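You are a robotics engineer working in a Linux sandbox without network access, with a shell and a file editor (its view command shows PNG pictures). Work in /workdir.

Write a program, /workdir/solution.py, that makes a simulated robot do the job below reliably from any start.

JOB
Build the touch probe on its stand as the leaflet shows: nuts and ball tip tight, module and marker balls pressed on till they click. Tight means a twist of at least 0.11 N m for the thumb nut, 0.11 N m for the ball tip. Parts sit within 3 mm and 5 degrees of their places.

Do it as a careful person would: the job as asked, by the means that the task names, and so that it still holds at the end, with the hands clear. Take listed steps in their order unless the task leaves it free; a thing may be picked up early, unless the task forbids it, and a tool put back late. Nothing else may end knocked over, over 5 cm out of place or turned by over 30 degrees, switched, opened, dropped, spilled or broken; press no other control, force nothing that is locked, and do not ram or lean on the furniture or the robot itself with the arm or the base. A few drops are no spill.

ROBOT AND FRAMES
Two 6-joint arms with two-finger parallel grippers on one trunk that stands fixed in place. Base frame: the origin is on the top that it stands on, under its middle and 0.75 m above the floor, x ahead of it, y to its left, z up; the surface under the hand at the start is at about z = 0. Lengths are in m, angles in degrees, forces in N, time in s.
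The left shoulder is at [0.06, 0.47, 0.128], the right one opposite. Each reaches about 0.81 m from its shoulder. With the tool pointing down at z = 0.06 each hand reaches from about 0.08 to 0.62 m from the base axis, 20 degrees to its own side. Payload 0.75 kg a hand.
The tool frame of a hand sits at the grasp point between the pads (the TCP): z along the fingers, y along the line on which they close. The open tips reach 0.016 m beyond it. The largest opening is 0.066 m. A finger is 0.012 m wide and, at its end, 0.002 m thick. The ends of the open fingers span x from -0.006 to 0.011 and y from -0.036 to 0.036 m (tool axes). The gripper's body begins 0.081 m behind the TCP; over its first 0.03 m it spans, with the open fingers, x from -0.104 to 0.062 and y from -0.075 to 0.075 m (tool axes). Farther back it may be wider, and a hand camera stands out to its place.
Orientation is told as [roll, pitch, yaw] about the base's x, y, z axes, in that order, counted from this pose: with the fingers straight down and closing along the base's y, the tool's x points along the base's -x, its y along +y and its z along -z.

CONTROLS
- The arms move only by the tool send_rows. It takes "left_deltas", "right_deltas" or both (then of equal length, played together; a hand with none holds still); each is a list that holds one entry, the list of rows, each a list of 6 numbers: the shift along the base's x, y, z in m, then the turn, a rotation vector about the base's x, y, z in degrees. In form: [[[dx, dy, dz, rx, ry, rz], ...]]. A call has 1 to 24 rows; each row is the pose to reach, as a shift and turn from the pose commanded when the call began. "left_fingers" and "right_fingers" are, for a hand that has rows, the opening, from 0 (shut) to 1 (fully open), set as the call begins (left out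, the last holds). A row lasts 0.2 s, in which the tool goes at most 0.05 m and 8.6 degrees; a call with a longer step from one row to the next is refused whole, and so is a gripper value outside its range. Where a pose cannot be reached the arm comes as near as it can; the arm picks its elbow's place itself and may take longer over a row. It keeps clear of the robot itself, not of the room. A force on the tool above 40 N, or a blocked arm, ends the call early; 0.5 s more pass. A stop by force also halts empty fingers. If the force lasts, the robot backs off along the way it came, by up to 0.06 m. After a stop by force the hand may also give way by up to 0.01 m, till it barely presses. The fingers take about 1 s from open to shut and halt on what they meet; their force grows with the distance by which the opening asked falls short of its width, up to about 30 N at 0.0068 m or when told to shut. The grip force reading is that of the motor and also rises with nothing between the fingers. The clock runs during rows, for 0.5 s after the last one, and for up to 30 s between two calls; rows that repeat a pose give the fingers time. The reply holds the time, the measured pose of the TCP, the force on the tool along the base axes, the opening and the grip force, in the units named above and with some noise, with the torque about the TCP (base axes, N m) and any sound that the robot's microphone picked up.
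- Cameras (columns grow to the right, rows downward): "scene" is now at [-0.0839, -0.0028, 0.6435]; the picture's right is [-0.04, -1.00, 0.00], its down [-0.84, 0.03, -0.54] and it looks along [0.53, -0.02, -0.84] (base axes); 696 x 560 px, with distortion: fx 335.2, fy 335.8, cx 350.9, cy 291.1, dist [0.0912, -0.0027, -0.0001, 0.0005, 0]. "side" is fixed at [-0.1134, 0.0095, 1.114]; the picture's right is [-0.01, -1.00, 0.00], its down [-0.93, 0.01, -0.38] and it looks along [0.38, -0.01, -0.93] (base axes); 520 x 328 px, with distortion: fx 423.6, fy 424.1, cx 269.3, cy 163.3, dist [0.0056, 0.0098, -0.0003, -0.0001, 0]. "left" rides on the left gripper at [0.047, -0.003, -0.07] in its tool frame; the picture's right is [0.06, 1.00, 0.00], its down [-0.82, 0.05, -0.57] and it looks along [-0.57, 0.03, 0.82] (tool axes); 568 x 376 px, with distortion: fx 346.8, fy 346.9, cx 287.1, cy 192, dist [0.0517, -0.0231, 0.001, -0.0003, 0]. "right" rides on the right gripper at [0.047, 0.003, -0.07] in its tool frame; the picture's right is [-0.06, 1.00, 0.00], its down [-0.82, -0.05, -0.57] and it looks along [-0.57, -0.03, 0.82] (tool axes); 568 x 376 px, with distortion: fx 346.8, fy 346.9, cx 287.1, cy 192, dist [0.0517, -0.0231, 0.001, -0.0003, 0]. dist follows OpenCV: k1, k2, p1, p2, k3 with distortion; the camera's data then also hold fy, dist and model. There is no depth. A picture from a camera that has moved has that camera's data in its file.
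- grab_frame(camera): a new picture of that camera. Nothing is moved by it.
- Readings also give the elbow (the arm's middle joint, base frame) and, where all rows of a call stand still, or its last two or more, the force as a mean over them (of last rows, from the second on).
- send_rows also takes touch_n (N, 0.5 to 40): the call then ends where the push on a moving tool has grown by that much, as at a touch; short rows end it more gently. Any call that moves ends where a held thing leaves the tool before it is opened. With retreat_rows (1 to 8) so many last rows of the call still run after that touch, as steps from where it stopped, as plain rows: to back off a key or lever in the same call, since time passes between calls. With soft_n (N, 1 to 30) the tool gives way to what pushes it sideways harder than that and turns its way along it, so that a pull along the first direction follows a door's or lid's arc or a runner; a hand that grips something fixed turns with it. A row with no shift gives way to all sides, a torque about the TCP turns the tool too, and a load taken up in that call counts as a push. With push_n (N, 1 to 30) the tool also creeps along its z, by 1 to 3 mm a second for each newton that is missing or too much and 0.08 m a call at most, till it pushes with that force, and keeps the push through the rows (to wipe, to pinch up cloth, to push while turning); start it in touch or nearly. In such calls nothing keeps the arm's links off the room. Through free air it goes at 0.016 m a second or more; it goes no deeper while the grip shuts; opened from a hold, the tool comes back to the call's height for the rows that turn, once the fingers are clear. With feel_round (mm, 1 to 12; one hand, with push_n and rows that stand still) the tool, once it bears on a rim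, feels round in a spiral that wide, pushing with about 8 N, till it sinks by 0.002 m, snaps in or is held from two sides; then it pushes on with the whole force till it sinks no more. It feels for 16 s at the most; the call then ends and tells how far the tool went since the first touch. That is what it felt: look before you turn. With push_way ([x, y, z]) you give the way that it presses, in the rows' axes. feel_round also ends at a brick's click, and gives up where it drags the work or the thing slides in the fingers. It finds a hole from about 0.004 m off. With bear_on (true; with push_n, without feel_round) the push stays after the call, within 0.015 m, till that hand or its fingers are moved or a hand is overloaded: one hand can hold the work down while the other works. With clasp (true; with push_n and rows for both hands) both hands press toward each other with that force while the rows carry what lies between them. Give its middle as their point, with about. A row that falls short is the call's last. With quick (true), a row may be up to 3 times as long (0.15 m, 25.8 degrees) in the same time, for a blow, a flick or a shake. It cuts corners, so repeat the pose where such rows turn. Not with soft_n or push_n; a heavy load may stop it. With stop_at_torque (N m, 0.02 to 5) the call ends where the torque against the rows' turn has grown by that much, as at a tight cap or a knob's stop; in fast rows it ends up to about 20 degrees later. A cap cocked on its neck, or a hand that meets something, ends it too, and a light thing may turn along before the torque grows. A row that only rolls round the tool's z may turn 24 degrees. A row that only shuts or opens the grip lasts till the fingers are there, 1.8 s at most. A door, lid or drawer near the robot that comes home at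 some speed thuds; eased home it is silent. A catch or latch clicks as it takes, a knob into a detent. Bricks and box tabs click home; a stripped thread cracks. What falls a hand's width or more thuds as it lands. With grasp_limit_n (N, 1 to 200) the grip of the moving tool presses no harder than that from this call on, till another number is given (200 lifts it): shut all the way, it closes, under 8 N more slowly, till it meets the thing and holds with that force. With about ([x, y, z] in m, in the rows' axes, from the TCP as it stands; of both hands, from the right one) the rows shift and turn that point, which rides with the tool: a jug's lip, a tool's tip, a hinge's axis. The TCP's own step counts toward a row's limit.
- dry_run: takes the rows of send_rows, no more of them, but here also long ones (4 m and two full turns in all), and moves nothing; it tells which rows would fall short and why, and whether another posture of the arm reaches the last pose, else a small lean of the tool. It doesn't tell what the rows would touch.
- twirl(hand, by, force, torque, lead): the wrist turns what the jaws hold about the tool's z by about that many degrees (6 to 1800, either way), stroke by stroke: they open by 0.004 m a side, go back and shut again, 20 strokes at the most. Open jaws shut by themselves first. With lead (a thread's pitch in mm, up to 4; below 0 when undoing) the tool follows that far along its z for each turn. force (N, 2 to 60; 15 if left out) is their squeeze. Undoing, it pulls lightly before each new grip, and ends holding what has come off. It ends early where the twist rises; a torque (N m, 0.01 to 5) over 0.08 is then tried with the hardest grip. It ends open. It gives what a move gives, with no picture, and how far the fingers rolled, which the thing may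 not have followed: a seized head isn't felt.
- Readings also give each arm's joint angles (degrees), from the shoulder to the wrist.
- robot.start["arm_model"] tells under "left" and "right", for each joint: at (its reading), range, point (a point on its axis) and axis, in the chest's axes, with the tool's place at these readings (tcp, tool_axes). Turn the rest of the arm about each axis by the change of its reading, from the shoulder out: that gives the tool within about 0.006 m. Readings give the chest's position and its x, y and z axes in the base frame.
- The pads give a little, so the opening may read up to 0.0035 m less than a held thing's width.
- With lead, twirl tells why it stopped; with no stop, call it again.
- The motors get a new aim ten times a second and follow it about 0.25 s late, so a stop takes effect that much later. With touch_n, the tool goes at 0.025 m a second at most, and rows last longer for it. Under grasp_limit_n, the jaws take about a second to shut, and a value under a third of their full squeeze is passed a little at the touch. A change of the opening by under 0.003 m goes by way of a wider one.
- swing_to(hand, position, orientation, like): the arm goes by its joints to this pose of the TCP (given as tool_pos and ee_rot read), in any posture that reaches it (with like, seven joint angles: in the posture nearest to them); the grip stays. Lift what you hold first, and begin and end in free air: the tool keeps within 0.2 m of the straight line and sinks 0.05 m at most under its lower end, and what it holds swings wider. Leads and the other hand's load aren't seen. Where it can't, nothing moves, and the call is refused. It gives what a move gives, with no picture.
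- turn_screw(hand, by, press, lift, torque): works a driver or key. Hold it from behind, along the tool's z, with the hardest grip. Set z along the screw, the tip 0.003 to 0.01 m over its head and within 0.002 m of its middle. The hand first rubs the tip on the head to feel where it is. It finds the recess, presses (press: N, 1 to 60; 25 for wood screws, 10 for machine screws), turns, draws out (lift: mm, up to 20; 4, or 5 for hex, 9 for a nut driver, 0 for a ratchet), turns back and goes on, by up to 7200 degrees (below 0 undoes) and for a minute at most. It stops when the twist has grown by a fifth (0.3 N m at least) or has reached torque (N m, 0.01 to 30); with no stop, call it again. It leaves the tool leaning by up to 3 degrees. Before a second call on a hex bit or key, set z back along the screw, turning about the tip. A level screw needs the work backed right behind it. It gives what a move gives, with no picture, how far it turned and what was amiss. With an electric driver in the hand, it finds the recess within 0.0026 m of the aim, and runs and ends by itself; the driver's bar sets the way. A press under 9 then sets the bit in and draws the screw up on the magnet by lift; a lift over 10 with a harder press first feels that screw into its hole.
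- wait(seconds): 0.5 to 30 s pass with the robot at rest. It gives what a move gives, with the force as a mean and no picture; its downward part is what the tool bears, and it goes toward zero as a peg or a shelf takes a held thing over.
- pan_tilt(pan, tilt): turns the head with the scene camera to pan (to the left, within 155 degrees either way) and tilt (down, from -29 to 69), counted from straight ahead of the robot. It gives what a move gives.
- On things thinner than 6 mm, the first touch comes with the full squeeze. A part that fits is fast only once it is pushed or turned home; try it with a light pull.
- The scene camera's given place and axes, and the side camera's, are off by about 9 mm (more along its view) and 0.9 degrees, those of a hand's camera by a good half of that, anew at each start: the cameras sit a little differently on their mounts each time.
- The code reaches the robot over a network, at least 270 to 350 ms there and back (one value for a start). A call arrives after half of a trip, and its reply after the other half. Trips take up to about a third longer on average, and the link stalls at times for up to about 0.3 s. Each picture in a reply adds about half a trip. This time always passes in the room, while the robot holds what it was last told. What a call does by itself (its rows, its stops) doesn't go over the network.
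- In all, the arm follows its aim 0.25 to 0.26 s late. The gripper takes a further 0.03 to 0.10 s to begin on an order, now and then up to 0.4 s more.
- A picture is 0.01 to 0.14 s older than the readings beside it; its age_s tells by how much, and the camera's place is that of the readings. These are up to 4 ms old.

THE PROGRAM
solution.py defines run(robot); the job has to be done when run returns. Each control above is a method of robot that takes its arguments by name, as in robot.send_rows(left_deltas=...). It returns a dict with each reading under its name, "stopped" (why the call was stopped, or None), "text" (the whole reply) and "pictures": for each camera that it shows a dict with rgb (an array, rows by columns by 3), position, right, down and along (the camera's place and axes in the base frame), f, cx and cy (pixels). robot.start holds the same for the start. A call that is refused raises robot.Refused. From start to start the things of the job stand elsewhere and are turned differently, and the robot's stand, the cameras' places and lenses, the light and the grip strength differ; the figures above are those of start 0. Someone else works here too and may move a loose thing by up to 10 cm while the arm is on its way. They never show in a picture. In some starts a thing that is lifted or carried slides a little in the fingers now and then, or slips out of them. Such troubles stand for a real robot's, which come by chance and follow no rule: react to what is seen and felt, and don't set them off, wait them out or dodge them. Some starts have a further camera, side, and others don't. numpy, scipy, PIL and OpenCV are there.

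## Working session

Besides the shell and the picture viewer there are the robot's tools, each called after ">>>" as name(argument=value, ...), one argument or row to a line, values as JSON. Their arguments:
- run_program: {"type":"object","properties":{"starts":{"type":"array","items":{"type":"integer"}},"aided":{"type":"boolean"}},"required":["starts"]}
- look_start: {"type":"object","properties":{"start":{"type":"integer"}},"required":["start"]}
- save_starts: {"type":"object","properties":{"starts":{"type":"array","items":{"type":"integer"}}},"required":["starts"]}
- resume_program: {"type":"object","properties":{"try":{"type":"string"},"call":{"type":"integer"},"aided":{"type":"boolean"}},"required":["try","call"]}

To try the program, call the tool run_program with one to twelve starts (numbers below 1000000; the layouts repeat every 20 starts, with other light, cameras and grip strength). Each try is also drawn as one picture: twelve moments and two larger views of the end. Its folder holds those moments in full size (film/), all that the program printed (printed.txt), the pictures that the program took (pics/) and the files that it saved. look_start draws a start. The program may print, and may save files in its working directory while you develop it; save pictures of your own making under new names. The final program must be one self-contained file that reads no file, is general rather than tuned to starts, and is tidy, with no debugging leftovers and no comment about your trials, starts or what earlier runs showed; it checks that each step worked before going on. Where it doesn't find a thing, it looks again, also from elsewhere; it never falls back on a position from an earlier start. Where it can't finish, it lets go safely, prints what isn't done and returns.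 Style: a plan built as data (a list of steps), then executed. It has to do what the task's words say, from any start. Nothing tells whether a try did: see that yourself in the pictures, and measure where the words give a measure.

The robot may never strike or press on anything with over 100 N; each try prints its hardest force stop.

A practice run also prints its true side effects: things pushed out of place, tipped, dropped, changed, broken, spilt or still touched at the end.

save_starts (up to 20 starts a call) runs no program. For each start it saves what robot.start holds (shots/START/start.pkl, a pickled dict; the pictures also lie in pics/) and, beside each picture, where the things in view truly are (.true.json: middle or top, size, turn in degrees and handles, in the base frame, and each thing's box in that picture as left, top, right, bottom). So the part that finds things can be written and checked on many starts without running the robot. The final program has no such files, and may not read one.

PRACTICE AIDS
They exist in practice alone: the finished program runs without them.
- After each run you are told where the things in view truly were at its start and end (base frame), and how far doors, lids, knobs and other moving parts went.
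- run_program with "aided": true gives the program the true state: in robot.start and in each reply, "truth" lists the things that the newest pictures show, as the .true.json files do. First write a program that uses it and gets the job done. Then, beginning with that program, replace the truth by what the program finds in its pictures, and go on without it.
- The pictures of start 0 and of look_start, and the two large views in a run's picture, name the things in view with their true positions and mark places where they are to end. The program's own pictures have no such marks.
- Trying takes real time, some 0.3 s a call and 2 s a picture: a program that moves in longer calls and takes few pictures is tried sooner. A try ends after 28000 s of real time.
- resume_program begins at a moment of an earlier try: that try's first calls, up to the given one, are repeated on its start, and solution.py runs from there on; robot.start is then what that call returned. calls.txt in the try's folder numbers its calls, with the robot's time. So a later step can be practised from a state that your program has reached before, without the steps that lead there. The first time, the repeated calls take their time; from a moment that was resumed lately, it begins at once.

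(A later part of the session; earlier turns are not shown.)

View /workdir/tmp/a.png

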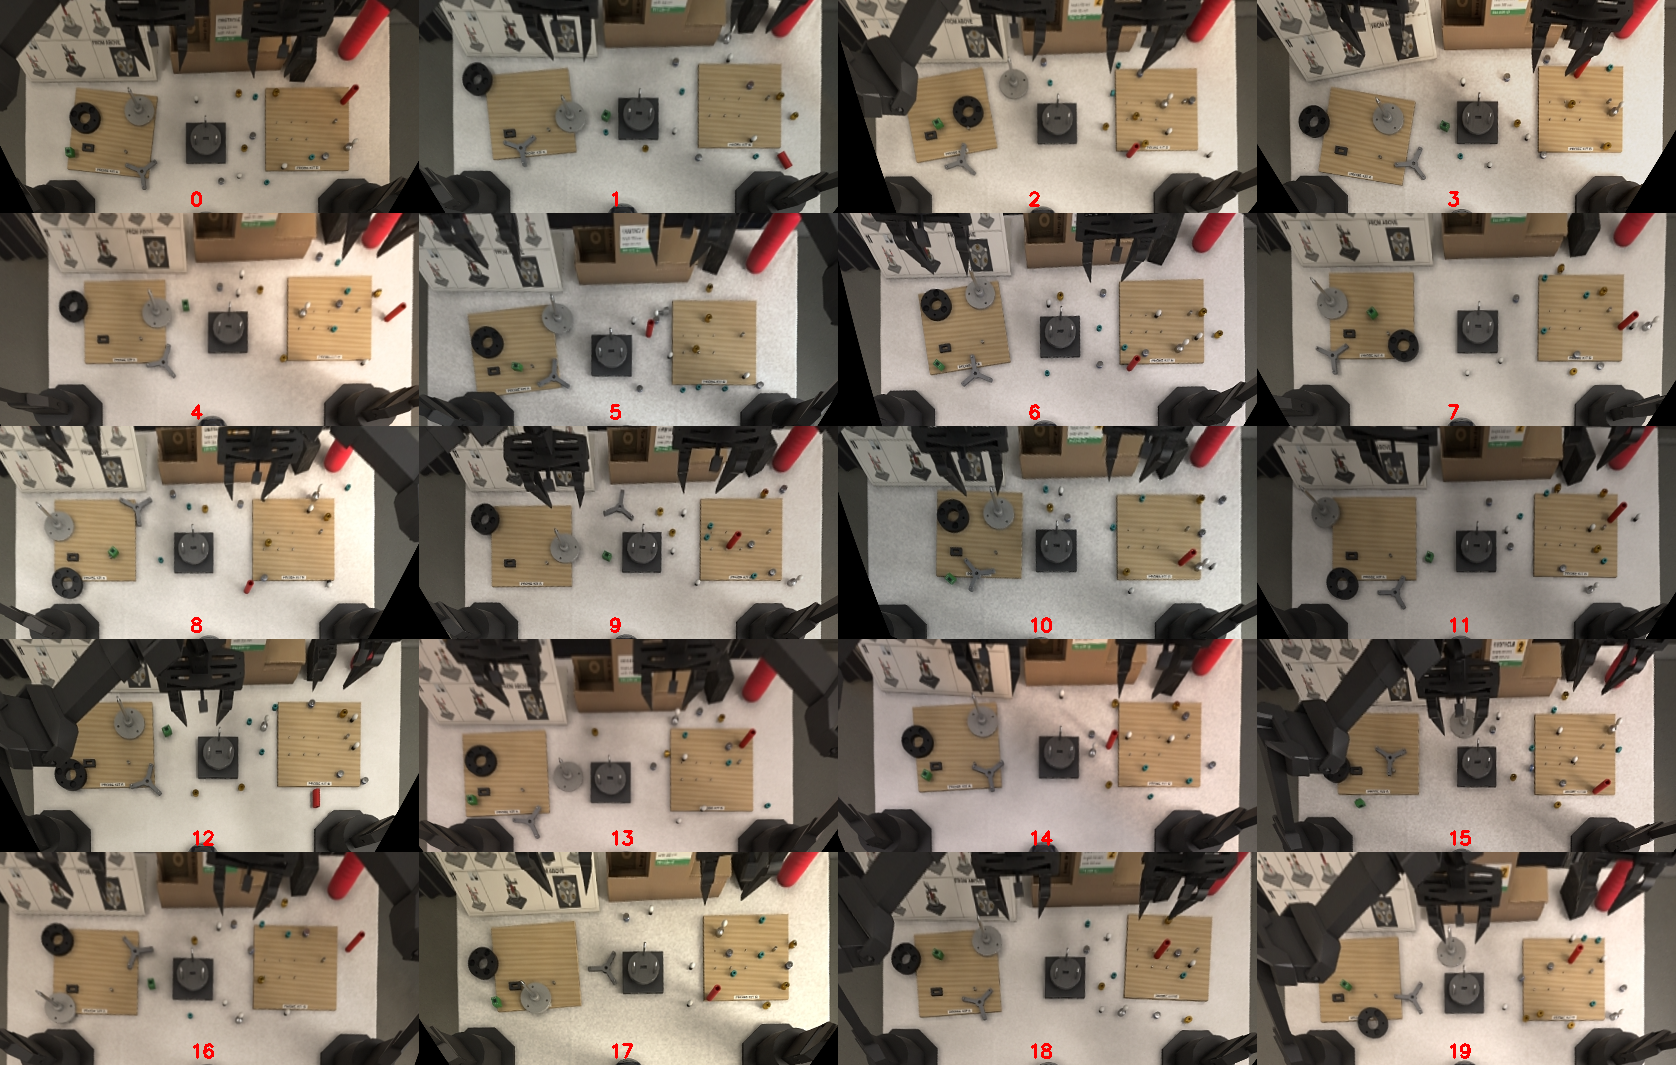

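```bash
cd /workdir && mkdir -p src && cat > src/a_geom.py <<'EOF'
"""Builds the touch probe on its stand, as the leaflet shows.

Lengths are in millimetres and angles in degrees; poses are 4 x 4 matrices.
"""
import itertools
from dataclasses import dataclass, field

import cv2
import numpy as np
from scipy.spatial import ConvexHull
from scipy.spatial.transform import Rotation

# ---------------------------------------------------------------- poses

X, Y, Z = np.eye(3)
RAD = np.pi / 180


def unit(v):
    return v / np.maximum(np.linalg.norm(v, axis=-1, keepdims=True), 1e-12)


def wrap(angle, period=360.0):
    return (angle + period / 2) % period - period / 2


def shift(x=0.0, y=0.0, z=0.0):
    pose = np.eye(4)
    pose[:3, 3] = x, y, z
    return pose


def turn(rotvec):
    pose = np.eye(4)
    pose[:3, :3] = cv2.Rodrigues(np.asarray(rotvec, float) * RAD)[0]
    return pose


def nudge(step):
    """The pose of a shift followed by a rotation vector."""
    return shift(*step[:3]) @ turn(step[3:6])


def inv(pose):
    back = np.eye(4)
    back[:3, :3] = pose[:3, :3].T
    back[:3, 3] = -pose[:3, 3] @ pose[:3, :3]
    return back


def moved(pose, points):
    return np.asarray(points, float) @ pose[:3, :3].T + pose[:3, 3]


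def rotvec(pose):
    return Rotation.from_matrix(pose[:3, :3]).as_rotvec(degrees=True)


def step_between(start, end):
    """Shift and rotation vector, in base axes, that lead from one pose to another."""
    return np.r_[end[:3, 3] - start[:3, 3], rotvec(end @ inv(start))]


def stepped(start, step):
    end = turn(step[3:]) @ start
    end[:3, 3] = start[:3, 3] + step[:3]
    return end


def frame(origin, z_axis, x_hint=X):
    """A pose with the given z axis, its x axis as near as can be to the hint."""
    z_axis = unit(np.asarray(z_axis, float))
    y_axis = np.cross(z_axis, x_hint)
    y_axis = unit(y_axis if np.linalg.norm(y_axis) > 1e-3 else np.cross(z_axis, np.roll(x_hint, 1)))
    pose = shift(*origin)
    pose[:3, :3] = np.c_[np.cross(y_axis, z_axis), y_axis, z_axis]
    return pose


def heading(angle):
    angle = np.asarray(angle, float) * RAD
    return np.stack([np.cos(angle), np.sin(angle), 0 * angle], -1)


def bearing(v):
    return np.arctan2(v[1], v[0]) / RAD


def angle_between(a, b):
    return np.arccos(np.clip(unit(a) @ unit(b), -1, 1)) / RAD


def tilt(pose):
    return angle_between(pose[:3, 2], Z)


DOWN = turn(180 * Y)
EOF
cat > dev/kin.py <<'EOF'
import sys,pickle; sys.path.insert(0,'/workdir/src')
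from a_geom import *
J6=[0,1,3,4,5,6]
def tool_pose(r,h):
    T=shift(*(np.array(r[h+'_tool_pos'])*1000)); T[:3,:3]=Rotation.from_euler('xyz',r[h+'_ee_rot'],degrees=True).as_matrix(); return T@DOWN
class Chain:
    def __init__(s,start,h):
        m=start['arm_model'][h]
        s.at=np.array(m['at'])[J6]; s.range=np.array(m['range'])[J6]
        o=np.array([0,0,128.])
        s.pt=np.array(m['point'])[J6]*1000+o; s.ax=unit(np.array(m['axis'])[J6])
        s.tool=shift(*(np.array(m['tcp'])*1000+o)); s.tool[:3,:3]=Rotation.from_matrix(np.array(m['tool_axes']).T).as_matrix()
    def fk(s,q,jac=False):
        T=np.eye(4); P=[];A=[]
        for i in range(6):
            P.append(moved(T,s.pt[i])); A.append(T[:3,:3]@s.ax[i])
            R=turn(s.ax[i]*(q[i]-s.at[i])); R[:3,3]=s.pt[i]-R[:3,:3]@s.pt[i]
            T=T@R
        T=T@s.tool
        if jac:
            A=np.array(A);P=np.array(P)
            return T,np.r_[np.cross(A,T[:3,3]-P).T*RAD,A.T],P,A
        return T
    def ik(s,T,q):
        q=np.array(q,float)
        for _ in range(20):
            F,J,_,_=s.fk(q,True); e=step_between(F,T)
            if np.abs(e).max()<1e-4: break
            q+=np.clip(np.linalg.solve(J.T@J+1e-4*np.eye(6),J.T@e),-10,10)
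        return q
EOF
python3 -c "
import sys; sys.path.insert(0,'dev')
from kin import *
np.set_printoptions(precision=2,suppress=True,linewidth=200)
d=pickle.load(open('runs/004_start0/data.pkl','rb'))
for h in ('left','right'):
    c=Chain(d['start'],h)
    cmd=tool_pose(d['start'],h); n=0
    for name,k,r,_,_ in d['log']:
        if h+'_deltas' in k:
            row=np.array(k[h+'_deltas'][0][-1]); row[:3]*=1000
            cmd=stepped(cmd,row)
            q=np.array(r[h+'_joint angles'])[J6]; T=tool_pose(r,h)
            n+=1
            if n%3==0: print(h,q,step_between(c.fk(q),T),'cmd-meas',c.ik(cmd,q)-c.ik(T,q),step_between(T,cmd)[:3])
"
```

```text
left [ 13.5  -7.2 126.6   1.   60.2  -1.6] [-0.27  0.28 -0.24  0.07  0.05  0.05] cmd-meas [ 0.84  1.49 -0.37 -0.93 -0.74  1.45] [ 3.2  -2.19 -5.78]
left [ 10.   -3.2 122.5   0.9  62.2 -74.5] [-0.1   0.16 -0.12 -0.01  0.04  0.01] cmd-meas [ 0.31  0.3   0.55 -0.96 -2.38  0.43] [ 4.83  0.51 -4.18]
left [ 37.2   0.6 100.8   1.1  78.4  -1.3] [ 0.41  0.22 -0.11  0.04 -0.07  0.03] cmd-meas [ 0.83  0.91  0.12 -1.03 -0.75  1.22] [ 1.06 -2.92 -6.36]
left [ 30.5   8.8  90.8   0.9  82.2 -77.6] [-0.   -0.18  0.03 -0.09 -0.02  0.  ] cmd-meas [ 0.46 -0.36  1.21 -1.01 -2.58  0.51] [ 3.1  -1.46 -3.86]
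left [ 61.9 -13.1 130.9   0.9  61.6  -1.1] [-0.33  0.05 -0.49  0.04  0.04 -0.08] cmd-meas [ 0.57  1.8   0.42 -0.92 -1.63  1.07] [  1.09  -1.56 -10.02]
left [ 57.1  -8.6 127.5   1.   62.5 -75.7] [ 0.09  0.07 -0.12  0.05 -0.01 -0.03] cmd-meas [ 0.62  0.51  0.59 -1.01 -2.52  0.87] [ 2.72 -3.98 -5.22]
left [  8.3 -30.8 149.1   0.9  61.4  -2.7] [-0.53  0.3  -0.35  0.01  0.18 -0.08] cmd-meas [ 2.19  1.19  0.89 -0.92 -1.92  2.81] [-0.52 -3.35 -7.46]
left [  1.8 -25.9 146.2   1.1  61.  -78.9] [ 0.14  0.01  0.23  0.03 -0.06 -0.1 ] cmd-meas [ 0.91  0.8   0.9  -1.11 -2.94  1.25] [ 3.81  0.38 -6.66]
left [65.  23.2 74.5  1.  82.5  4.7] [-0.29 -0.02  0.15  0.   -0.08 -0.08] cmd-meas [ 0.33  0.63 -0.55 -0.92 -0.2   0.65] [ 1.75 -2.63 -2.35]
left [ 64.   59.8  15.1   2.7 124.3   5.2] [ 0.16 -0.1   0.27 -0.06 -0.06  0.04] cmd-meas [ 0.14  0.04 -0.01  0.03  0.05  0.4 ] [  6.25 -12.74   0.74]
left [ 59.7  21.2  79.7   5.2  76.6 -41.2] [ 0.06 -0.07  0.16  0.06  0.05 -0.05] cmd-meas [ 2.04  4.44 -8.65 -5.24  6.67  2.94] [  7.47 -11.61   7.35]
left [ 36.8 -17.2 109.3  -3.2  82.5  36.8] [-0.36  0.09 -0.31  0.07  0.08 -0.01] cmd-meas [-1.54  4.93 -4.38  3.24  4.79 -1.58] [ 4.  -7.1 -2.4]
right [ 76.4  16.5 102.    0.9  61.5  -0.8] [-0.06  0.1   0.03 -0.07 -0.08  0.08] cmd-meas [ 0.53  0.59  0.16 -0.8  -0.75  0.72] [-1.11  1.19 -4.92]
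right [80.  20.1 98.5 -0.2 62.  73. ] [-0.42 -0.17 -0.04 -0.08  0.02 -0.05] cmd-meas [-0.01 -0.29 -0.64  0.23  0.26 -0.12] [-0.05  3.37  5.08]
right [ 70.4  -7.1 134.    1.   52.7  -1.4] [ 0.09  0.42  0.05  0.04 -0.01 -0.05] cmd-meas [ 0.65  1.29  0.2  -1.01 -1.    1.3 ] [-0.04  0.39 -6.78]
right [ 75.5  -3.8 131.3  -0.3  52.5  74.6] [-0.23  0.36 -0.15 -0.03 -0.03  0.06] cmd-meas [-0.26  0.6  -0.15  0.4  -0.46 -0.46] [ 0.58  1.69 -2.28]
right [  3.8  -4.1 119.3   0.6  64.5  -0.5] [ 0.19 -0.1   0.05  0.06 -0.05 -0.1 ] cmd-meas [ 0.33  1.24 -0.49 -0.67 -0.35  0.44] [ 3.49 -0.08 -4.44]
right [ 10.3   1.7 113.4  -0.1  65.2  76.2] [ 0.21 -0.3   0.08  0.01 -0.12  0.  ] cmd-meas [-0.23  0.14 -0.27  0.16 -0.04 -0.27] [ 1.72 -0.57  0.46]
right [ 59.4  10.7 109.6   0.8  59.5  -0.6] [-0.29  0.33 -0.06 -0.04  0.03 -0.05] cmd-meas [ 0.19  1.21  0.15 -0.81 -1.17  0.45] [ 1.86  0.76 -8.62]
right [ 63.   14.7 106.4  -0.4  59.6  73.4] [-0.23  0.25  0.2   0.06 -0.04  0.04] cmd-meas [-0.12 -0.04 -0.69  0.46  0.12 -0.2 ] [1.26 3.72 3.38]
right [  4.  -32.4 144.9   0.7  67.3  -0.2] [ 0.1  -0.26 -0.12 -0.05 -0.06  0.02] cmd-meas [ 0.01  0.99  1.04 -0.65 -1.72  0.18] [-0.21 -2.08 -7.86]
right [ 13.7 -26.9 142.4  -0.2  64.4  79.7] [-0.03 -0.12 -0.03  0.01  0.07 -0.04] cmd-meas [-0.05  1.23 -0.26  0.22 -0.93 -0.13] [ 3.76  1.43 -2.86]
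right [ 57.  -15.4 136.9   0.7  58.2  -1.1] [ 0.56  0.15  0.1   0.04 -0.02  0.01] cmd-meas [ 0.81  1.43  1.   -0.71 -2.04  1.17] [ -1.35   0.14 -10.26]
right [ 63.6 -11.6 134.8  -0.6  56.6  75.9] [ 0.05  0.35 -0.08  0.02 -0.03 -0.08] cmd-meas [-0.45  1.04 -0.27  0.67 -0.52 -0.64] [ 1.15  2.18 -3.36]
right [61.9 23.6 62.3  0.8 94.3  2.3] [-0.03  0.39  0.5   0.08 -0.04  0.08] cmd-meas [ 0.43  0.05  0.17 -0.81 -0.29  0.07] [-0.4  0.8 -1.3]
right [ 69.2  -3.4 136.3 -46.7   7.9  53.7] [-0.23  0.13  0.22  0.06 -0.05  0.11] cmd-meas [  0.99  -0.41   2.71 -40.7   -0.61  40.97] [-2.74 -2.79 -1.4 ]
right [72.8 30.5 63.9 -6.6 86.  92.8] [ 0.03  0.29  0.36 -0.02 -0.06 -0.05] cmd-meas [-2.79  3.38 -6.6   6.71  2.81 -2.87] [ 6.1  13.4   3.05]
right [65.6 10.4 85.8  0.5 78.4  5.3] [-0.08 -0.16 -0.29 -0.07  0.03 -0.03] cmd-meas [ 0.21  5.38 -9.09 -0.5   9.08  0.44] [3.75 8.11 6.65]
```

```bash
cd /workdir && cat > dev/explore2.py <<'EOF'
import pickle,time
class Bot:
    def __init__(s,robot):
        s.r=robot; s.last=robot.start; s.shots=[]; s.log=[]; s.tag=''
        s.cmd={h:s.pose(h) for h in ('left','right')}
        s.ch={h:Chain(robot.start,h) for h in ('left','right')}
    def pose(s,h): return tool_pose(s.last,h)
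    def q(s,h): return np.array(s.last[h+'_joint angles'])[J6]
    def call(s,name,**k):
        t=time.time()
        r=getattr(s.r,name)(**k)
        if 'left_tool_pos' in r: s.last=r
        s.log.append(dict(name=name,k=k,r={a:b for a,b in r.items() if a!='pictures'},dt=time.time()-t,tag=s.tag))
        return r
    def rows(s,h,poses,**k):
        rows=[list(step_between(s.cmd[h],p)*[.001,.001,.001,1,1,1]) for p in poses]
        r=s.call('send_rows',**{h+'_deltas':[rows]},**k)
        s.cmd[h]=poses[-1]; s.log[-1]['cmd']=poses[-1]; s.log[-1]['h']=h; s.log[-1]['poses']=poses
        if r['stopped']: print('STOP',r['stopped'])
        extra=[l for l in r['text'].split('\n') if not l.startswith(('t:','left','right','chest','head'))]
        if extra: print(s.tag,extra)
        return r
    def go(s,h,T,step=40,astep=8,hold=0,**k):
        T0=s.cmd[h]; d=step_between(T0,T)
        n=max(1,int(np.ceil(max(np.linalg.norm(d[:3])/step,np.linalg.norm(d[3:])/astep))))
        P=[stepped(T0,d*(i+1)/n) for i in range(n)]+[T]*hold
        for i in range(0,len(P),24): r=s.rows(h,P[i:i+24],**k)
        return r
    def shot(s,c,tag=''):
        r=s.call('grab_frame',camera=c)
        p=dict(r['pictures'][c]); p['tag']=tag; p['cam']=c; p['state']={a:b for a,b in s.last.items() if a not in('pictures',)}; p['n']=len(s.log)
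        s.shots.append(p); return p
    def save(s):
        pickle.dump(dict(shots=s.shots,log=s.log,start=s.r.start),open('data.pkl','wb'))
def tp(p,yaw=0,pitch=0,roll=0): return shift(*p)@turn(Z*yaw)@turn(Y*pitch)@turn(X*roll)@DOWN
def view(c,yaw,pitch,d,off=25):
    T=tp([0,0,0],yaw,pitch); R=T[:3,:3]
    T[:3,3]=c-R@np.array([-0.57,0,0.82])*d+R@np.array([-0.82,0,-0.57])*off-R@np.array([47,0,-70.])
    return T
EOF
(cat src/a_geom.py; tail -n +3 dev/kin.py; cat dev/explore2.py) > solution.py; cat >> solution.py <<'EOF'
def run(robot):
    b=Bot(robot); t0=time.time(); print('t0',t0%10000)
    rng=np.random.default_rng(1)
    try:
        k={0.361:0,0.452:1,0.368:2,0.331:3}[robot.start['truth'][0]['centre'][0]]
        c=np.array({0:[280,0,35],1:[358,-42,35],2:[343,-42,35],3:[346,-47,35]}[k],float)
        b.go('left',tp([300,300,220])); b.go('right',tp([300,-300,220]))
        if k in (0,3):
            h='right' if k==0 else 'left'; sg=-1 if k==0 else 1
            T=tp(c+[0,0,100],-60*sg)
            b.tag='arrive'; b.go(h,T)
            b.tag='wait'
            for i in range(3): b.go(h,T,hold=3)
            for ax in range(3):
                b.tag='step%d'%ax
                for v in [1,2,3,4,5,6,7,8,7,6,5,4,3,2,1,0,-1,-2,-3,-4,0]:
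                    b.go(h,shift(*(np.eye(3)[ax]*v))@T)
            for amp in (0,0.6,1.2):
              b.tag='dither%.1f'%amp
              for i in range(8):
                G=stepped(T,rng.normal(size=6)*[3,3,3,1,1,1])
                q=b.ch[h].ik(G,b.q(h))
                b.rows(h,[b.ch[h].fk(q+amp*(1-j/10)*(-1)**j*np.array([0.6,1,-1,1,1,1])) for j in range(11)])
        else:
          for h in ('left','right'):
            sg=1 if h=='left' else -1
            b.go(h,tp([170,150*sg,120],-60*sg))
            for o in (1,0.6,0.3,0.0,0.45,1):
                b.go(h,b.cmd[h],hold=3,**{h+'_fingers':o}); b.shot(h,'fingers')
            b.go(h,tp([280,50*sg,200],-60*sg))
            for yaw,pitch,d in ((-60,0,200),(-60,-25,200),(-60,-45,240),(-20,0,200),(20,0,200),(60,0,200),(20,0,200),(-20,0,200),(-60,0,200),(-100,0,200),(-140,0,200),(-175,0,200),(-100,0,200),(-60,0,200),(-60,0,280),(-60,0,200),(-60,0,175),(-60,0,200)):
                b.go(h,view(c,yaw*sg,pitch,d),hold=1)
                b.shot(h,'stand')
            b.go(h,tp([300,300*sg,220]))
          if k==1:
            b.go('left',tp([280,100,120],-60))
            b.go('right',view(np.array([280,100,190.]),70,-55,300,0))
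            for yaw in (-20,-65,-110,-155):
                b.go('left',tp([280,100,120],yaw)); b.shot('right','gripper')
    finally:
        b.save()
        print(time.time()-t0)
EOF
```

```text
(no output)
```

>>> run_program(
  starts=[0,1,2,3],
  aided=true,
)

```text
start 0: the program ran to its end; ended at 149 s after 93 calls; force stops 0; side effects: none; picture: runs/005_start0/film.png
truly, at the start (base frame, m): sensor ring middle [0.361, 0.393, 0.014], turned 42.0 degrees; load cell middle [0.157, -0.05, 0.007], turned 175.0 degrees; load cell middle [0.304, -0.153, 0.007], turned -30.0 degrees; load cell middle [0.232, -0.383, 0.015], turned -109.0 degrees; tool plate middle [0.385, 0.216, 0.054], turned 26.0 degrees; spring bush middle [0.153, -0.199, 0.005], turned -177.0 degrees; spring bush middle [0.23, -0.341, 0.013], turned 76.0 degrees; spring bush middle [0.432, -0.162, 0.005], turned -141.0 degrees; probe stem middle [0.411, -0.445, 0.036], turned 119.0 degrees; marker star middle [0.191, 0.218, 0.015], turned 157.0 degrees; amplifier module middle [0.245, 0.436, 0.02], turned -174.0 degrees; thumb nut middle [0.441, -0.107, 0.008], turned 146.0 degrees; thumb nut middle [0.436, -0.225, 0.016], turned 170.0 degrees; thumb nut middle [0.262, -0.125, 0.008], turned 28.0 degrees; ball tip middle [0.261, -0.456, 0.032], turned 66.0 degrees; marker ball middle [0.199, -0.25, 0.02], turned 104.0 degrees
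truly, at the end (base frame, m): sensor ring middle [0.361, 0.393, 0.014], turned 42.0 degrees; load cell middle [0.157, -0.05, 0.007], turned 175.0 degrees; load cell middle [0.304, -0.153, 0.007], turned -30.0 degrees; load cell middle [0.232, -0.383, 0.015], turned -109.0 degrees; tool plate middle [0.385, 0.216, 0.054], turned 26.0 degrees; spring bush middle [0.153, -0.199, 0.005], turned -177.0 degrees; spring bush middle [0.23, -0.341, 0.013], turned 76.0 degrees; spring bush middle [0.432, -0.162, 0.005], turned -141.0 degrees; marker star middle [0.191, 0.218, 0.015], turned 157.0 degrees; amplifier module middle [0.245, 0.436, 0.02], turned -174.0 degrees; thumb nut middle [0.441, -0.107, 0.008], turned 146.0 degrees; thumb nut middle [0.436, -0.225, 0.016], turned 170.0 degrees; thumb nut middle [0.262, -0.125, 0.008], turned 28.0 degrees; ball tip middle [0.261, -0.456, 0.032], turned 66.0 degrees; marker ball middle [0.199, -0.25, 0.02], turned 104.0 degrees; marker ball middle [0.173, -0.108, 0.012], turned 170.0 degrees
t0 6327.993635892868
76.33831262588501

start 1: the program ran to its end; ended at 146 s after 114 calls; force stops 0; side effects: none; picture: runs/005_start1/film.png
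truly, at the start (base frame, m): sensor ring middle [0.452, 0.464, 0.012], turned 99.0 degrees; load cell middle [0.207, -0.245, 0.007], turned 116.0 degrees; load cell middle [0.514, -0.171, 0.007], turned 102.0 degrees; load cell middle [0.434, -0.408, 0.015], turned 78.0 degrees; tool plate middle [0.332, 0.167, 0.054], turned -150.0 degrees; spring bush middle [0.289, 0.055, 0.005], turned -85.0 degrees; spring bush middle [0.421, -0.192, 0.005], turned -159.0 degrees; spring bush middle [0.212, -0.434, 0.005], turned -84.0 degrees; probe stem middle [0.197, -0.524, 0.01], turned 121.0 degrees; marker star middle [0.236, 0.336, 0.015], turned 161.0 degrees; amplifier module middle [0.335, 0.054, 0.012], turned -28.0 degrees; thumb nut middle [0.398, -0.503, 0.016], turned 144.0 degrees; thumb nut middle [0.234, -0.072, 0.008], turned 23.0 degrees; thumb nut middle [0.34, -0.556, 0.008], turned -149.0 degrees; ball tip middle [0.589, -0.337, 0.024], turned 88.0 degrees; marker ball middle [0.261, -0.416, 0.02], turned -149.0 degrees
truly, at the end (base frame, m): sensor ring middle [0.452, 0.464, 0.012], turned 99.0 degrees; load cell middle [0.207, -0.245, 0.007], turned 116.0 degrees; load cell middle [0.514, -0.171, 0.007], turned 102.0 degrees; load cell middle [0.434, -0.408, 0.015], turned 78.0 degrees; tool plate middle [0.332, 0.167, 0.054], turned -150.0 degrees; spring bush middle [0.289, 0.055, 0.005], turned -85.0 degrees; spring bush middle [0.421, -0.192, 0.005], turned -159.0 degrees; spring bush middle [0.212, -0.434, 0.005], turned -84.0 degrees; probe stem middle [0.197, -0.524, 0.01], turned 121.0 degrees; marker star middle [0.236, 0.336, 0.015], turned 161.0 degrees; amplifier module middle [0.335, 0.054, 0.012], turned -28.0 degrees; thumb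 nut middle [0.398, -0.503, 0.016], turned 144.0 degrees; thumb nut middle [0.234, -0.072, 0.008], turned 23.0 degrees; thumb nut middle [0.34, -0.556, 0.008], turned -149.0 degrees; ball tip middle [0.589, -0.337, 0.024], turned 88.0 degrees; marker ball middle [0.261, -0.416, 0.02], turned -149.0 degrees
t0 6331.057532072067
101.79703307151794

start 2: the program ran to its end; ended at 132 s after 104 calls; force stops 0; side effects: none; picture: runs/005_start2/film.png
truly, at the start (base frame, m): sensor ring middle [0.368, 0.239, 0.014], turned 7.0 degrees; load cell middle [0.397, -0.49, 0.015], turned 102.0 degrees; load cell middle [0.535, -0.008, 0.007], turned -61.0 degrees; load cell middle [0.488, -0.323, 0.015], turned -8.0 degrees; tool plate middle [0.466, 0.091, 0.046], turned 78.0 degrees; spring bush middle [0.43, -0.234, 0.008], turned -3.0 degrees; spring bush middle [0.468, -0.029, 0.005], turned -154.0 degrees; spring bush middle [0.523, -0.256, 0.005], turned -17.0 degrees; probe stem middle [0.228, -0.289, 0.028], turned 175.0 degrees; marker star middle [0.199, 0.257, 0.011], turned -43.0 degrees; amplifier module middle [0.324, 0.333, 0.02], turned -63.0 degrees; thumb nut middle [0.256, -0.334, 0.016], turned -26.0 degrees; thumb nut middle [0.318, -0.21, 0.008], turned -162.0 degrees; thumb nut middle [0.346, -0.306, 0.016], turned -60.0 degrees; ball tip middle [0.386, -0.399, 0.032], turned 12.0 degrees; marker ball middle [0.294, -0.41, 0.02], turned -179.0 degrees
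truly, at the end (base frame, m): sensor ring middle [0.368, 0.239, 0.014], turned 7.0 degrees; load cell middle [0.397, -0.49, 0.015], turned 102.0 degrees; load cell middle [0.535, -0.008, 0.007], turned -61.0 degrees; load cell middle [0.488, -0.323, 0.015], turned -8.0 degrees; tool plate middle [0.466, 0.091, 0.046], turned 78.0 degrees; spring bush middle [0.43, -0.234, 0.008], turned -3.0 degrees; spring bush middle [0.468, -0.029, 0.005], turned -154.0 degrees; spring bush middle [0.523, -0.256, 0.005], turned -17.0 degrees; probe stem middle [0.228, -0.289, 0.028], turned 175.0 degrees; marker star middle [0.199, 0.257, 0.011], turned -43.0 degrees; amplifier module middle [0.324, 0.333, 0.02], turned -63.0 degrees; thumb nut middle [0.256, -0.334, 0.016], turned -26.0 degrees; thumb nut middle [0.318, -0.21, 0.008], turned -162.0 degrees; thumb nut middle [0.346, -0.306, 0.016], turned -60.0 degrees; ball tip middle [0.386, -0.399, 0.032], turned 12.0 degrees; marker ball middle [0.294, -0.41, 0.02], turned -179.0 degrees
t0 6332.482141971588
94.82637667655945

start 3: the program crashed; ended at 79 s after 70 calls; force stops 0; side effects: none; picture: runs/005_start3/film.png
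truly, at the start (base frame, m): sensor ring middle [0.331, 0.467, 0.011], turned -5.0 degrees; load cell middle [0.474, -0.144, 0.007], turned 123.0 degrees; load cell middle [0.229, -0.261, 0.007], turned 5.0 degrees; load cell middle [0.531, -0.271, 0.007], turned 50.0 degrees; tool plate middle [0.339, 0.232, 0.054], turned -114.0 degrees; spring bush middle [0.226, 0.004, 0.005], turned 20.0 degrees; spring bush middle [0.562, -0.439, 0.005], turned 177.0 degrees; spring bush middle [0.499, -0.467, 0.013], turned -38.0 degrees; probe stem middle [0.481, -0.365, 0.036], turned 54.0 degrees; marker star middle [0.211, 0.149, 0.011], turned 67.0 degrees; amplifier module middle [0.315, 0.054, 0.012], turned -116.0 degrees; thumb nut middle [0.252, -0.458, 0.016], turned -165.0 degrees; thumb nut middle [0.328, -0.177, 0.008], turned 64.0 degrees; thumb nut middle [0.383, -0.345, 0.016], turned -73.0 degrees; ball tip middle [0.361, -0.479, 0.032], turned 177.0 degrees; marker ball middle [0.456, -0.004, 0.012], turned -73.0 degrees
truly, at the end (base frame, m): sensor ring middle [0.331, 0.467, 0.011], turned -5.0 degrees; load cell middle [0.474, -0.144, 0.007], turned 123.0 degrees; load cell middle [0.229, -0.261, 0.007], turned 5.0 degrees; load cell middle [0.531, -0.271, 0.007], turned 50.0 degrees; tool plate middle [0.339, 0.232, 0.054], turned -114.0 degrees; spring bush middle [0.226, 0.004, 0.005], turned 20.0 degrees; spring bush middle [0.562, -0.439, 0.005], turned 177.0 degrees; spring bush middle [0.499, -0.467, 0.013], turned -38.0 degrees; probe stem middle [0.481, -0.365, 0.036], turned 54.0 degrees; marker star middle [0.211, 0.149, 0.011], turned 67.0 degrees; amplifier module middle [0.315, 0.054, 0.012], turned -116.0 degrees; thumb nut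 middle [0.252, -0.458, 0.016], turned -165.0 degrees; thumb nut middle [0.328, -0.177, 0.008], turned 64.0 degrees; thumb nut middle [0.383, -0.345, 0.016], turned -73.0 degrees; ball tip middle [0.361, -0.479, 0.032], turned 177.0 degrees; marker ball middle [0.456, -0.004, 0.012], turned -73.0 degrees
t0 6331.614828109741
43.79931950569153
Traceback (most recent call last):
  File "solution.py", line 187, in run
    b.rows(h,[b.ch[h].fk(q+amp*(1-j/10)*(-1)**j*np.array([0.6,1,-1,1,1,1])) for j in range(11)])
    ~~~~~~^^^^^^^^^^^^^^^^^^^^^^^^^^^^^^^^^^^^^^^^^^^^^^^^^^^^^^^^^^^^^^^^^^^^^^^^^^^^^^^^^^^^^^
  File "solution.py", line 142, in rows
    r=s.call('send_rows',**{h+'_deltas':[rows]},**k)
  File "solution.py", line 136, in call
    r=getattr(s.r,name)(**k)
Refused: row 1 steps farther than a row can; nothing moved
```

```bash
cd /workdir; ls runs
```

```text
002_start15
003_start0
004_start0
004_start1
004_start13
004_start15
004_start5
005_start0
005_start1
005_start2
005_start3
```

```bash
cd /workdir && python3 -c "
import sys; sys.path.insert(0,'dev')
from kin import *
np.set_printoptions(precision=2,suppress=True,linewidth=200)
d=pickle.load(open('runs/005_start0/data.pkl','rb'))
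h='right';c=Chain(d['start'],h)
T0=None
for l in d['log']:
    if not l['tag'] or l['tag']=='step1': continue
    r=l['r'];cmd=l['cmd']
    if T0 is None: T0=cmd
    q=np.array(r[h+'_joint angles'])[J6]; T=tool_pose(r,h)
    print(l['tag'],step_between(T0,cmd)[:3].round(1),step_between(T0,T).round(1),c.ik(cmd,q)-c.ik(T,q),r[h+'_ft_force'])
"
```

```text
arrive [0. 0. 0.] [-0.7 -3.8 -2.7 -0.2  0.9 -0.4] [ 0.4   0.46 -1.32 -0.75  0.32  0.02] [-2.4, -5.7, -1.1]
wait [0. 0. 0.] [ 0.  -2.8 -2.6 -0.1  0.9 -0.4] [ 0.42  0.24 -0.92 -0.74  0.24  0.04] [-2.7, -6.0, -1.2]
wait [0. 0. 0.] [ 0.  -2.7 -2.5 -0.1  0.9 -0.4] [ 0.41  0.22 -0.87 -0.74  0.21  0.03] [-2.6, -6.4, -0.6]
wait [0. 0. 0.] [ 0.1 -2.5 -2.4 -0.1  0.9 -0.4] [ 0.41  0.17 -0.75 -0.74  0.15  0.03] [-2.7, -4.2, -1.7]
step0 [1. 0. 0.] [ 0.  -2.7 -2.4 -0.2  0.9 -0. ] [ 0.32  0.24 -0.88 -0.74  0.1   0.33] [-1.9, -6.7, -0.8]
step0 [2. 0. 0.] [ 0.6 -1.6 -1.1  0.1  0.9  0.1] [ 0.25  0.22 -0.6  -0.83  0.04  0.37] [-3.5, -5.6, -2.9]
step0 [3. 0. 0.] [ 1.3 -1.4 -1.   0.1  0.9  0.1] [ 0.22  0.21 -0.56 -0.83  0.01  0.33] [-3.1, -7.2, -0.9]
step0 [4. 0. 0.] [ 2.  -1.2 -0.8  0.1  0.9  0.1] [ 0.18  0.2  -0.5  -0.83 -0.04  0.29] [-4.0, -6.3, -2.4]
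step0 [5. 0. 0.] [ 2.8 -1.1 -0.9  0.1  0.9  0.1] [ 0.15  0.2  -0.52 -0.83 -0.02  0.26] [-3.8, -6.9, -1.5]
step0 [6. 0. 0.] [ 3.7 -0.6 -0.8 -0.1  0.9  0.1] [ 0.08 -0.01 -0.14 -0.73 -0.3   0.19] [-3.2, -6.6, -2.1]
step0 [7. 0. 0.] [ 4.6 -0.7  0.1 -0.1  0.9  0.1] [ 0.08  0.03 -0.04 -0.73 -0.44  0.18] [-3.2, -6.3, -1.3]
step0 [8. 0. 0.] [ 5.7 -1.4  0.3 -0.1  0.9  0.1] [ 0.12  0.19 -0.27 -0.73 -0.36  0.22] [-0.2, -0.2, 1.7]
step0 [7. 0. 0.] [ 5.7 -1.4  0.2 -0.1  0.9  0.1] [ 0.22  0.07 -0.09 -0.73 -0.43  0.32] [-0.4, -0.7, 0.2]
step0 [6. 0. 0.] [ 5.8 -1.3  0.  -0.1  0.9  0.1] [ 0.32 -0.08  0.14 -0.73 -0.51  0.43] [0.6, 0.5, 1.5]
step0 [5. 0. 0.] [ 5.5 -1.2 -0.1 -0.1  0.9  0.1] [ 0.39 -0.19  0.3  -0.73 -0.57  0.49] [0.3, 0.8, 1.5]
step0 [4. 0. 0.] [ 5.2 -1.1 -0.4 -0.1  0.9  0.1] [ 0.45 -0.29  0.43 -0.73 -0.59  0.56] [0.5, 0.7, 1.7]
step0 [3. 0. 0.] [ 3.7 -1.3 -2.9 -0.3  1.   0.1] [ 0.42 -0.38  0.1  -0.75 -0.37  0.53] [0.5, 4.3, 1.6]
step0 [2. 0. 0.] [ 3.3 -0.6 -3.1 -0.2  0.9  0.1] [ 0.44 -0.53  0.32 -0.74 -0.34  0.55] [1.3, 3.0, 1.5]
step0 [1. 0. 0.] [ 2.  -0.7 -4.3 -0.3  1.   0.2] [ 0.42 -0.66  0.31 -0.76 -0.4   0.63] [1.9, 4.2, 1.5]
step0 [0. 0. 0.] [ 1.9 -0.9 -4.6 -0.4  1.1  0.1] [ 0.53 -0.8   0.51 -0.76 -0.55  0.64] [3.0, 5.7, 1.7]
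step0 [-1.  0.  0.] [ 0.2 -1.4 -7.1 -0.6  1.2  0.2] [ 0.49 -0.81  0.04 -0.78 -0.27  0.7 ] [2.9, 5.8, 1.7]
step0 [-2.  0.  0.] [-1.4 -1.7 -8.8 -0.8  1.2  0.1] [ 0.41 -0.87 -0.18 -0.7  -0.2   0.53] [3.1, 6.5, 1.9]
step0 [-3.  0.  0.] [-2.8 -1.  -8.9 -0.8  1.2  0.1] [ 0.34 -0.99  0.01 -0.71 -0.26  0.46] [3.6, 7.5, 0.4]
step0 [-4.  0.  0.] [-3.  -1.  -8.8 -0.8  1.2  0.1] [ 0.42 -1.08  0.18 -0.71 -0.34  0.54] [1.8, 4.0, 0.1]
step0 [0. 0. 0.] [-2.6 -1.2 -8.5 -0.8  1.2  0.1] [ 0.07 -0.63 -0.54 -0.71 -0.08  0.18] [-0.9, -3.3, -2.0]
step2 [0. 0. 1.] [-0.7 -1.3 -6.3 -0.7  1.1  0.1] [ 0.26 -0.62 -0.32 -0.69 -0.1   0.37] [-1.3, -1.1, -1.0]
step2 [0. 0. 2.] [-0.3 -0.7 -3.6 -0.6  1.   0.1] [ 0.26 -0.7   0.14 -0.68 -0.39  0.37] [-2.3, -4.9, -2.4]
step2 [0. 0. 3.] [-0.3 -0.9 -3.4 -0.7  1.1  0.1] [ 0.28 -0.75  0.07 -0.68 -0.37  0.38] [-2.1, -2.6, -1.5]
step2 [0. 0. 4.] [-0.7 -1.5 -2.8 -0.7  1.1  0.1] [ 0.27 -0.65 -0.18 -0.69 -0.32  0.37] [-2.3, -3.8, -1.9]
step2 [0. 0. 5.] [-0.6 -1.4 -2.6 -0.7  1.1  0.1] [ 0.27 -0.69 -0.27 -0.69 -0.19  0.38] [-0.6, -0.8, -1.5]
step2 [0. 0. 6.] [-0.9 -1.6 -1.1 -0.7  1.1  0.1] [ 0.25 -0.6  -0.33 -0.69 -0.22  0.35] [-1.7, -3.8, -2.0]
step2 [0. 0. 7.] [-0.6 -1.1  0.1 -0.7  1.1  0.1] [ 0.26 -0.66 -0.19 -0.69 -0.2   0.35] [-2.4, -3.5, -1.7]
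step2 [0. 0. 8.] [-0.8 -1.4  0.3 -0.7  1.1  0.1] [ 0.25 -0.65 -0.35 -0.69 -0.15  0.35] [-1.0, -3.9, -2.1]
step2 [0. 0. 7.] [-0.7 -1.3  0.5 -0.7  1.1  0.1] [ 0.26 -0.69 -0.06 -0.69 -0.4   0.35] [1.6, 2.5, 0.8]
step2 [0. 0. 6.] [-0.5 -0.8  0.6 -0.6  1.   0.1] [ 0.25 -0.64  0.08 -0.68 -0.38  0.35] [2.3, 5.0, 2.3]
step2 [0. 0. 5.] [-0.5 -0.7  0.5 -0.6  1.   0.1] [ 0.24 -0.67  0.29 -0.68 -0.57  0.34] [2.4, 4.5, 1.5]
step2 [0. 0. 4.] [-0.5 -0.7  0.5 -0.6  1.   0.1] [ 0.24 -0.67  0.48 -0.68 -0.76  0.34] [0.2, 1.2, -0.5]
step2 [0. 0. 3.] [-0.2 -0.1  0.2 -0.4  0.9  0.1] [ 0.24 -0.66  0.6  -0.66 -0.69  0.34] [1.6, 5.3, 1.5]
step2 [0. 0. 2.] [-0.2  0.   0.  -0.3  1.   0.1] [ 0.27 -0.58  0.62 -0.75 -0.68  0.37] [-0.4, 1.0, 0.1]
step2 [0. 0. 1.] [ 0.2  0.3 -1.5 -0.3  1.   0.1] [ 0.3  -0.7   0.73 -0.75 -0.67  0.4 ] [1.3, 4.4, 1.2]
step2 [0. 0. 0.] [-0.4 -0.2 -3.3 -0.4  0.9  0.1] [ 0.22 -0.62  0.43 -0.66 -0.57  0.33] [2.1, 4.7, 1.2]
step2 [ 0.  0. -1.] [-0.3  0.  -3.5 -0.3  1.   0.1] [ 0.26 -0.57  0.51 -0.75 -0.58  0.37] [2.0, 2.3, 0.9]
step2 [ 0.  0. -2.] [-0.1  0.3 -3.7 -0.2  0.9  0.1] [ 0.26 -0.57  0.65 -0.75 -0.63  0.38] [1.5, 3.2, 1.9]
step2 [ 0.  0. -3.] [ 0.2  0.2 -3.9 -0.2  0.9  0.1] [ 0.3  -0.57  0.81 -0.74 -0.79  0.41] [1.3, 3.8, 1.5]
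step2 [ 0.  0. -4.] [-0.1  0.  -5.4 -0.2  0.9  0.1] [ 0.28 -0.49  0.58 -0.75 -0.63  0.39] [1.5, 4.5, 1.6]
step2 [0. 0. 0.] [-0.4 -0.8 -5.9 -0.5  1.   0.1] [ 0.26 -0.58 -0.12 -0.67 -0.14  0.37] [-0.2, -0.4, -1.2]
dither0.0 [1.  2.5 1. ] [-0.8  1.2  0.4 -1.2  1.9  0.7] [ 0.21  0.19 -0.47 -0.88 -0.09  0.43] [-2.9, -6.6, -2.1]
dither0.0 [-1.6  1.7  1.1] [ -1.    1.4 -10.8  -0.9   1.7   0.6] [ 0.45 -1.71  0.69 -0.96 -0.76  0.51] [4.6, 8.8, 1.0]
dither0.0 [-2.2 -0.5 -1.4] [ -2.   -0.4 -12.6  -0.4   1.4  -0.4] [ 0.33 -1.54  0.53 -0.81 -0.52  0.25] [3.2, 5.2, -0.2]
dither0.0 [-2.3 -0.8  0. ] [-4.7 -2.  -6.7 -0.9  2.3  1.1] [ 0.08 -0.39 -0.62 -0.67  0.03  0.17] [-1.0, -2.1, -1.7]
dither0.0 [-8.1 -5.7 -0.5] [ -9.   -6.7 -11.3  -1.5   1.9   0.1] [ 0.38 -1.25  0.06 -1.07 -0.45  0.3 ] [3.6, 7.6, 0.5]
dither0.0 [ 6.4 -3.3 -1.1] [  5.4  -5.7 -10.5   1.    2.    0.5] [ 0.29 -0.82 -0.39 -0.71 -0.32  0.19] [1.8, 1.7, -0.4]
dither0.0 [-1.5 -4.9  0.5] [ -2.3  -5.2 -10.7  -0.6   0.1  -0.7] [ 0.3  -1.08 -0.28 -0.93  0.14  0.33] [2.3, 5.6, -0.4]
dither0.0 [-0.2 -2.8 -0.3] [-1.  -5.2 -4.7 -0.1  1.  -0.7] [ 0.34  0.06 -0.94 -0.78  0.29  0.17] [-2.4, -3.9, -1.8]
dither0.6 [1.8 2.7 1. ] [ 0.6  2.2  0.6 -0.8  1.6 -0.5] [ 0.22 -0.08  0.06 -0.81 -0.34  0.19] [0.7, 2.6, 1.3]
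dither0.6 [ 2.6 -3.2  2.7] [ 0.7 -3.7 -7.1 -0.8  0.1 -0.2] [ 0.18 -0.96 -0.22 -0.91 -0.15  0.32] [2.2, 5.1, 0.6]
dither0.6 [ 0.2  0.8 -2.9] [-1.2 -0.5 -2.5 -1.3  1.2 -0.4] [ 0.25 -0.05  0.17 -0.83 -0.68  0.31] [-2.5, -4.7, -1.2]
dither0.6 [ 0.7  2.3 -4.9] [ 0.6  0.8 -9.9  0.1  2.3 -0.5] [ 0.39 -0.26 -0.51 -0.87  0.13  0.21] [1.7, 2.7, 1.1]
dither0.6 [-2.4  2.3  0.8] [ -2.4   1.8 -10.8  -0.2   1.   -1.5] [ 0.3  -1.43  0.27 -0.73 -0.41  0.31] [2.9, 6.1, 0.5]
dither0.6 [-0.3 -1.3  2.3] [-1.2 -1.4 -7.9 -0.6 -0.3 -1.2] [ 0.25 -1.16  0.06 -0.86 -0.2   0.27] [3.0, 5.4, 1.0]
dither0.6 [ 2.7  2.  -1.9] [ 1.7  1.4 -3.8 -0.1  1.4  0.4] [ 0.26 -0.23  0.03 -0.85 -0.32  0.2 ] [0.5, 0.6, 0.2]
dither0.6 [ 2.6  0.8 -0.3] [ 2.8 -0.4 -2.6 -0.5  1.9 -2.1] [ 0.34 -0.27  0.02 -0.69 -0.31  0.47] [0.3, 0.0, 1.1]
dither1.2 [-0.4  0.1 -4.3] [ -1.6  -0.1 -13.4  -0.5   0.7   1.1] [ 0.24 -1.15  0.24 -0.9  -0.44  0.52] [1.6, 0.9, -0.4]
dither1.2 [-0.4  2.   3.7] [ 0.1  1.2 -3.7 -0.2  0.2 -1.5] [ 0.38 -0.81  0.01 -0.78 -0.19  0.41] [2.5, 5.3, 0.8]
dither1.2 [ 5.3 -0.3 -2.1] [ 5.8 -1.5 -6.6 -0.2  0.8  0.7] [ 0.39 -0.53  0.06 -0.74 -0.3   0.26] [2.9, 3.9, 2.1]
dither1.2 [ 0.1  0.  -2.1] [-1.6 -0.9 -9.6 -0.1  0.2  0.9] [ 0.2  -0.63 -0.34 -0.85 -0.09  0.48] [0.3, -0.3, -0.5]
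dither1.2 [ 4.6 -4.6 -7.4] [ 4.2 -6.  -9.5  0.2  3.6 -1.1] [ 0.32 -0.36  0.18 -0.75 -0.62  0.2 ] [1.4, 2.3, 0.6]
dither1.2 [-3.8  1.8 -2.5] [-5.1  0.5 -9.2 -1.1  0.7  0.5] [ 0.21 -0.5  -0.41 -0.74 -0.06  0.19] [2.6, 6.1, 0.9]
dither1.2 [-1.2  0.8 -0.5] [-2.1  0.3 -3.8 -1.1  0.5 -0.9] [ 0.19 -0.32 -0.08 -0.66 -0.17  0.25] [1.9, 3.2, 2.3]
dither1.2 [ 0.  -3.4 -3.3] [ -0.7  -5.1 -13.8   0.4   1.4  -0. ] [ 0.34 -1.03 -0.25 -0.84 -0.26  0.46] [0.9, 2.1, -0.4]
```

```bash
cd /workdir && python3 -c "import matplotlib" ; cat > tmp/t.py <<'EOF'
import sys; sys.path.insert(0,'dev')
from kin import *
np.set_printoptions(precision=2,suppress=True,linewidth=200)
ims=[]
for st,h in ((0,'right'),(3,'left')):
    d=pickle.load(open(f'runs/005_start{st}/data.pkl','rb'))
    c=Chain(d['start'],h)
    E=[];Tq=[];Q=[];C=[]
    for l in d['log']:
        if not l['tag']: continue
        r=l['r'];cmd=l['cmd']
        q=np.array(r[h+'_joint angles'])[J6]; T=tool_pose(r,h)
        qm=c.ik(T,q);J=c.fk(qm,True)[1]
        Q.append(qm);C.append(c.ik(cmd,q))
        Tq.append(J[:3].T@np.array(r[h+'_ft_force'])/RAD/1000+J[3:].T@np.array(r[h+'_moment']))
    Q=np.array(Q);C=np.array(C);Tq=np.array(Tq)
    print(Q[0],Q[-1])
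    if st==3: break
    for j in range(6):
        im=np.full((200,1400,3),255,np.uint8)
        for v,col in ((C[:,j]-C[:,j].mean(),(255,0,0)),(Q[:,j]-Q[:,j].mean(),(0,0,255)),(-Tq[:,j]/np.abs(Tq[:,j]).max()*C[:,j].std()*1.5,(0,160,0))):
            cv2.polylines(im,[np.c_[np.arange(len(v))*15+10,100-v/C[:,j].std()*35].astype(np.int32)],False,col,1,cv2.LINE_AA)
        cv2.putText(im,'std %.2f tq %.2f'%(C[:,j].std(),np.abs(Tq[:,j]).max()),(0,15),0,0.5,0)
        cv2.line(im,(0,100),(1400,100),(200,200,200))
        ims.append(im)
        print(j,np.polyfit((C-Q)[:,j],Tq[:,j],1),np.corrcoef((C-Q)[:,j],Tq[:,j])[0,1])
cv2.imwrite('tmp/a.png',np.vstack(ims))
EOF
python3 tmp/t.py
```

```text
[64.51 34.07 58.06  0.75 88.46  4.85] [64.19 33.63 60.94  1.42 85.67  4.04]
0 [-0.34  0.11] -0.14485198734811336
1 [0.45 0.28] 0.3627485491911541
2 [-2.24 -0.24] -0.7189327519740771
3 [0.07 0.07] 0.04492919301642597
4 [2.07 0.46] 0.5364024488879735
5 [-0.03  0.01] -0.1729870602423625
[ 59.98  56.63  15.55   0.7  108.63   4.44] [ 60.04  53.62  21.96   0.88 105.01   4.41]Traceback (most recent call last):
  File "<string>", line 1, in <module>
    import matplotlib
ModuleNotFoundError: No module named 'matplotlib'
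```

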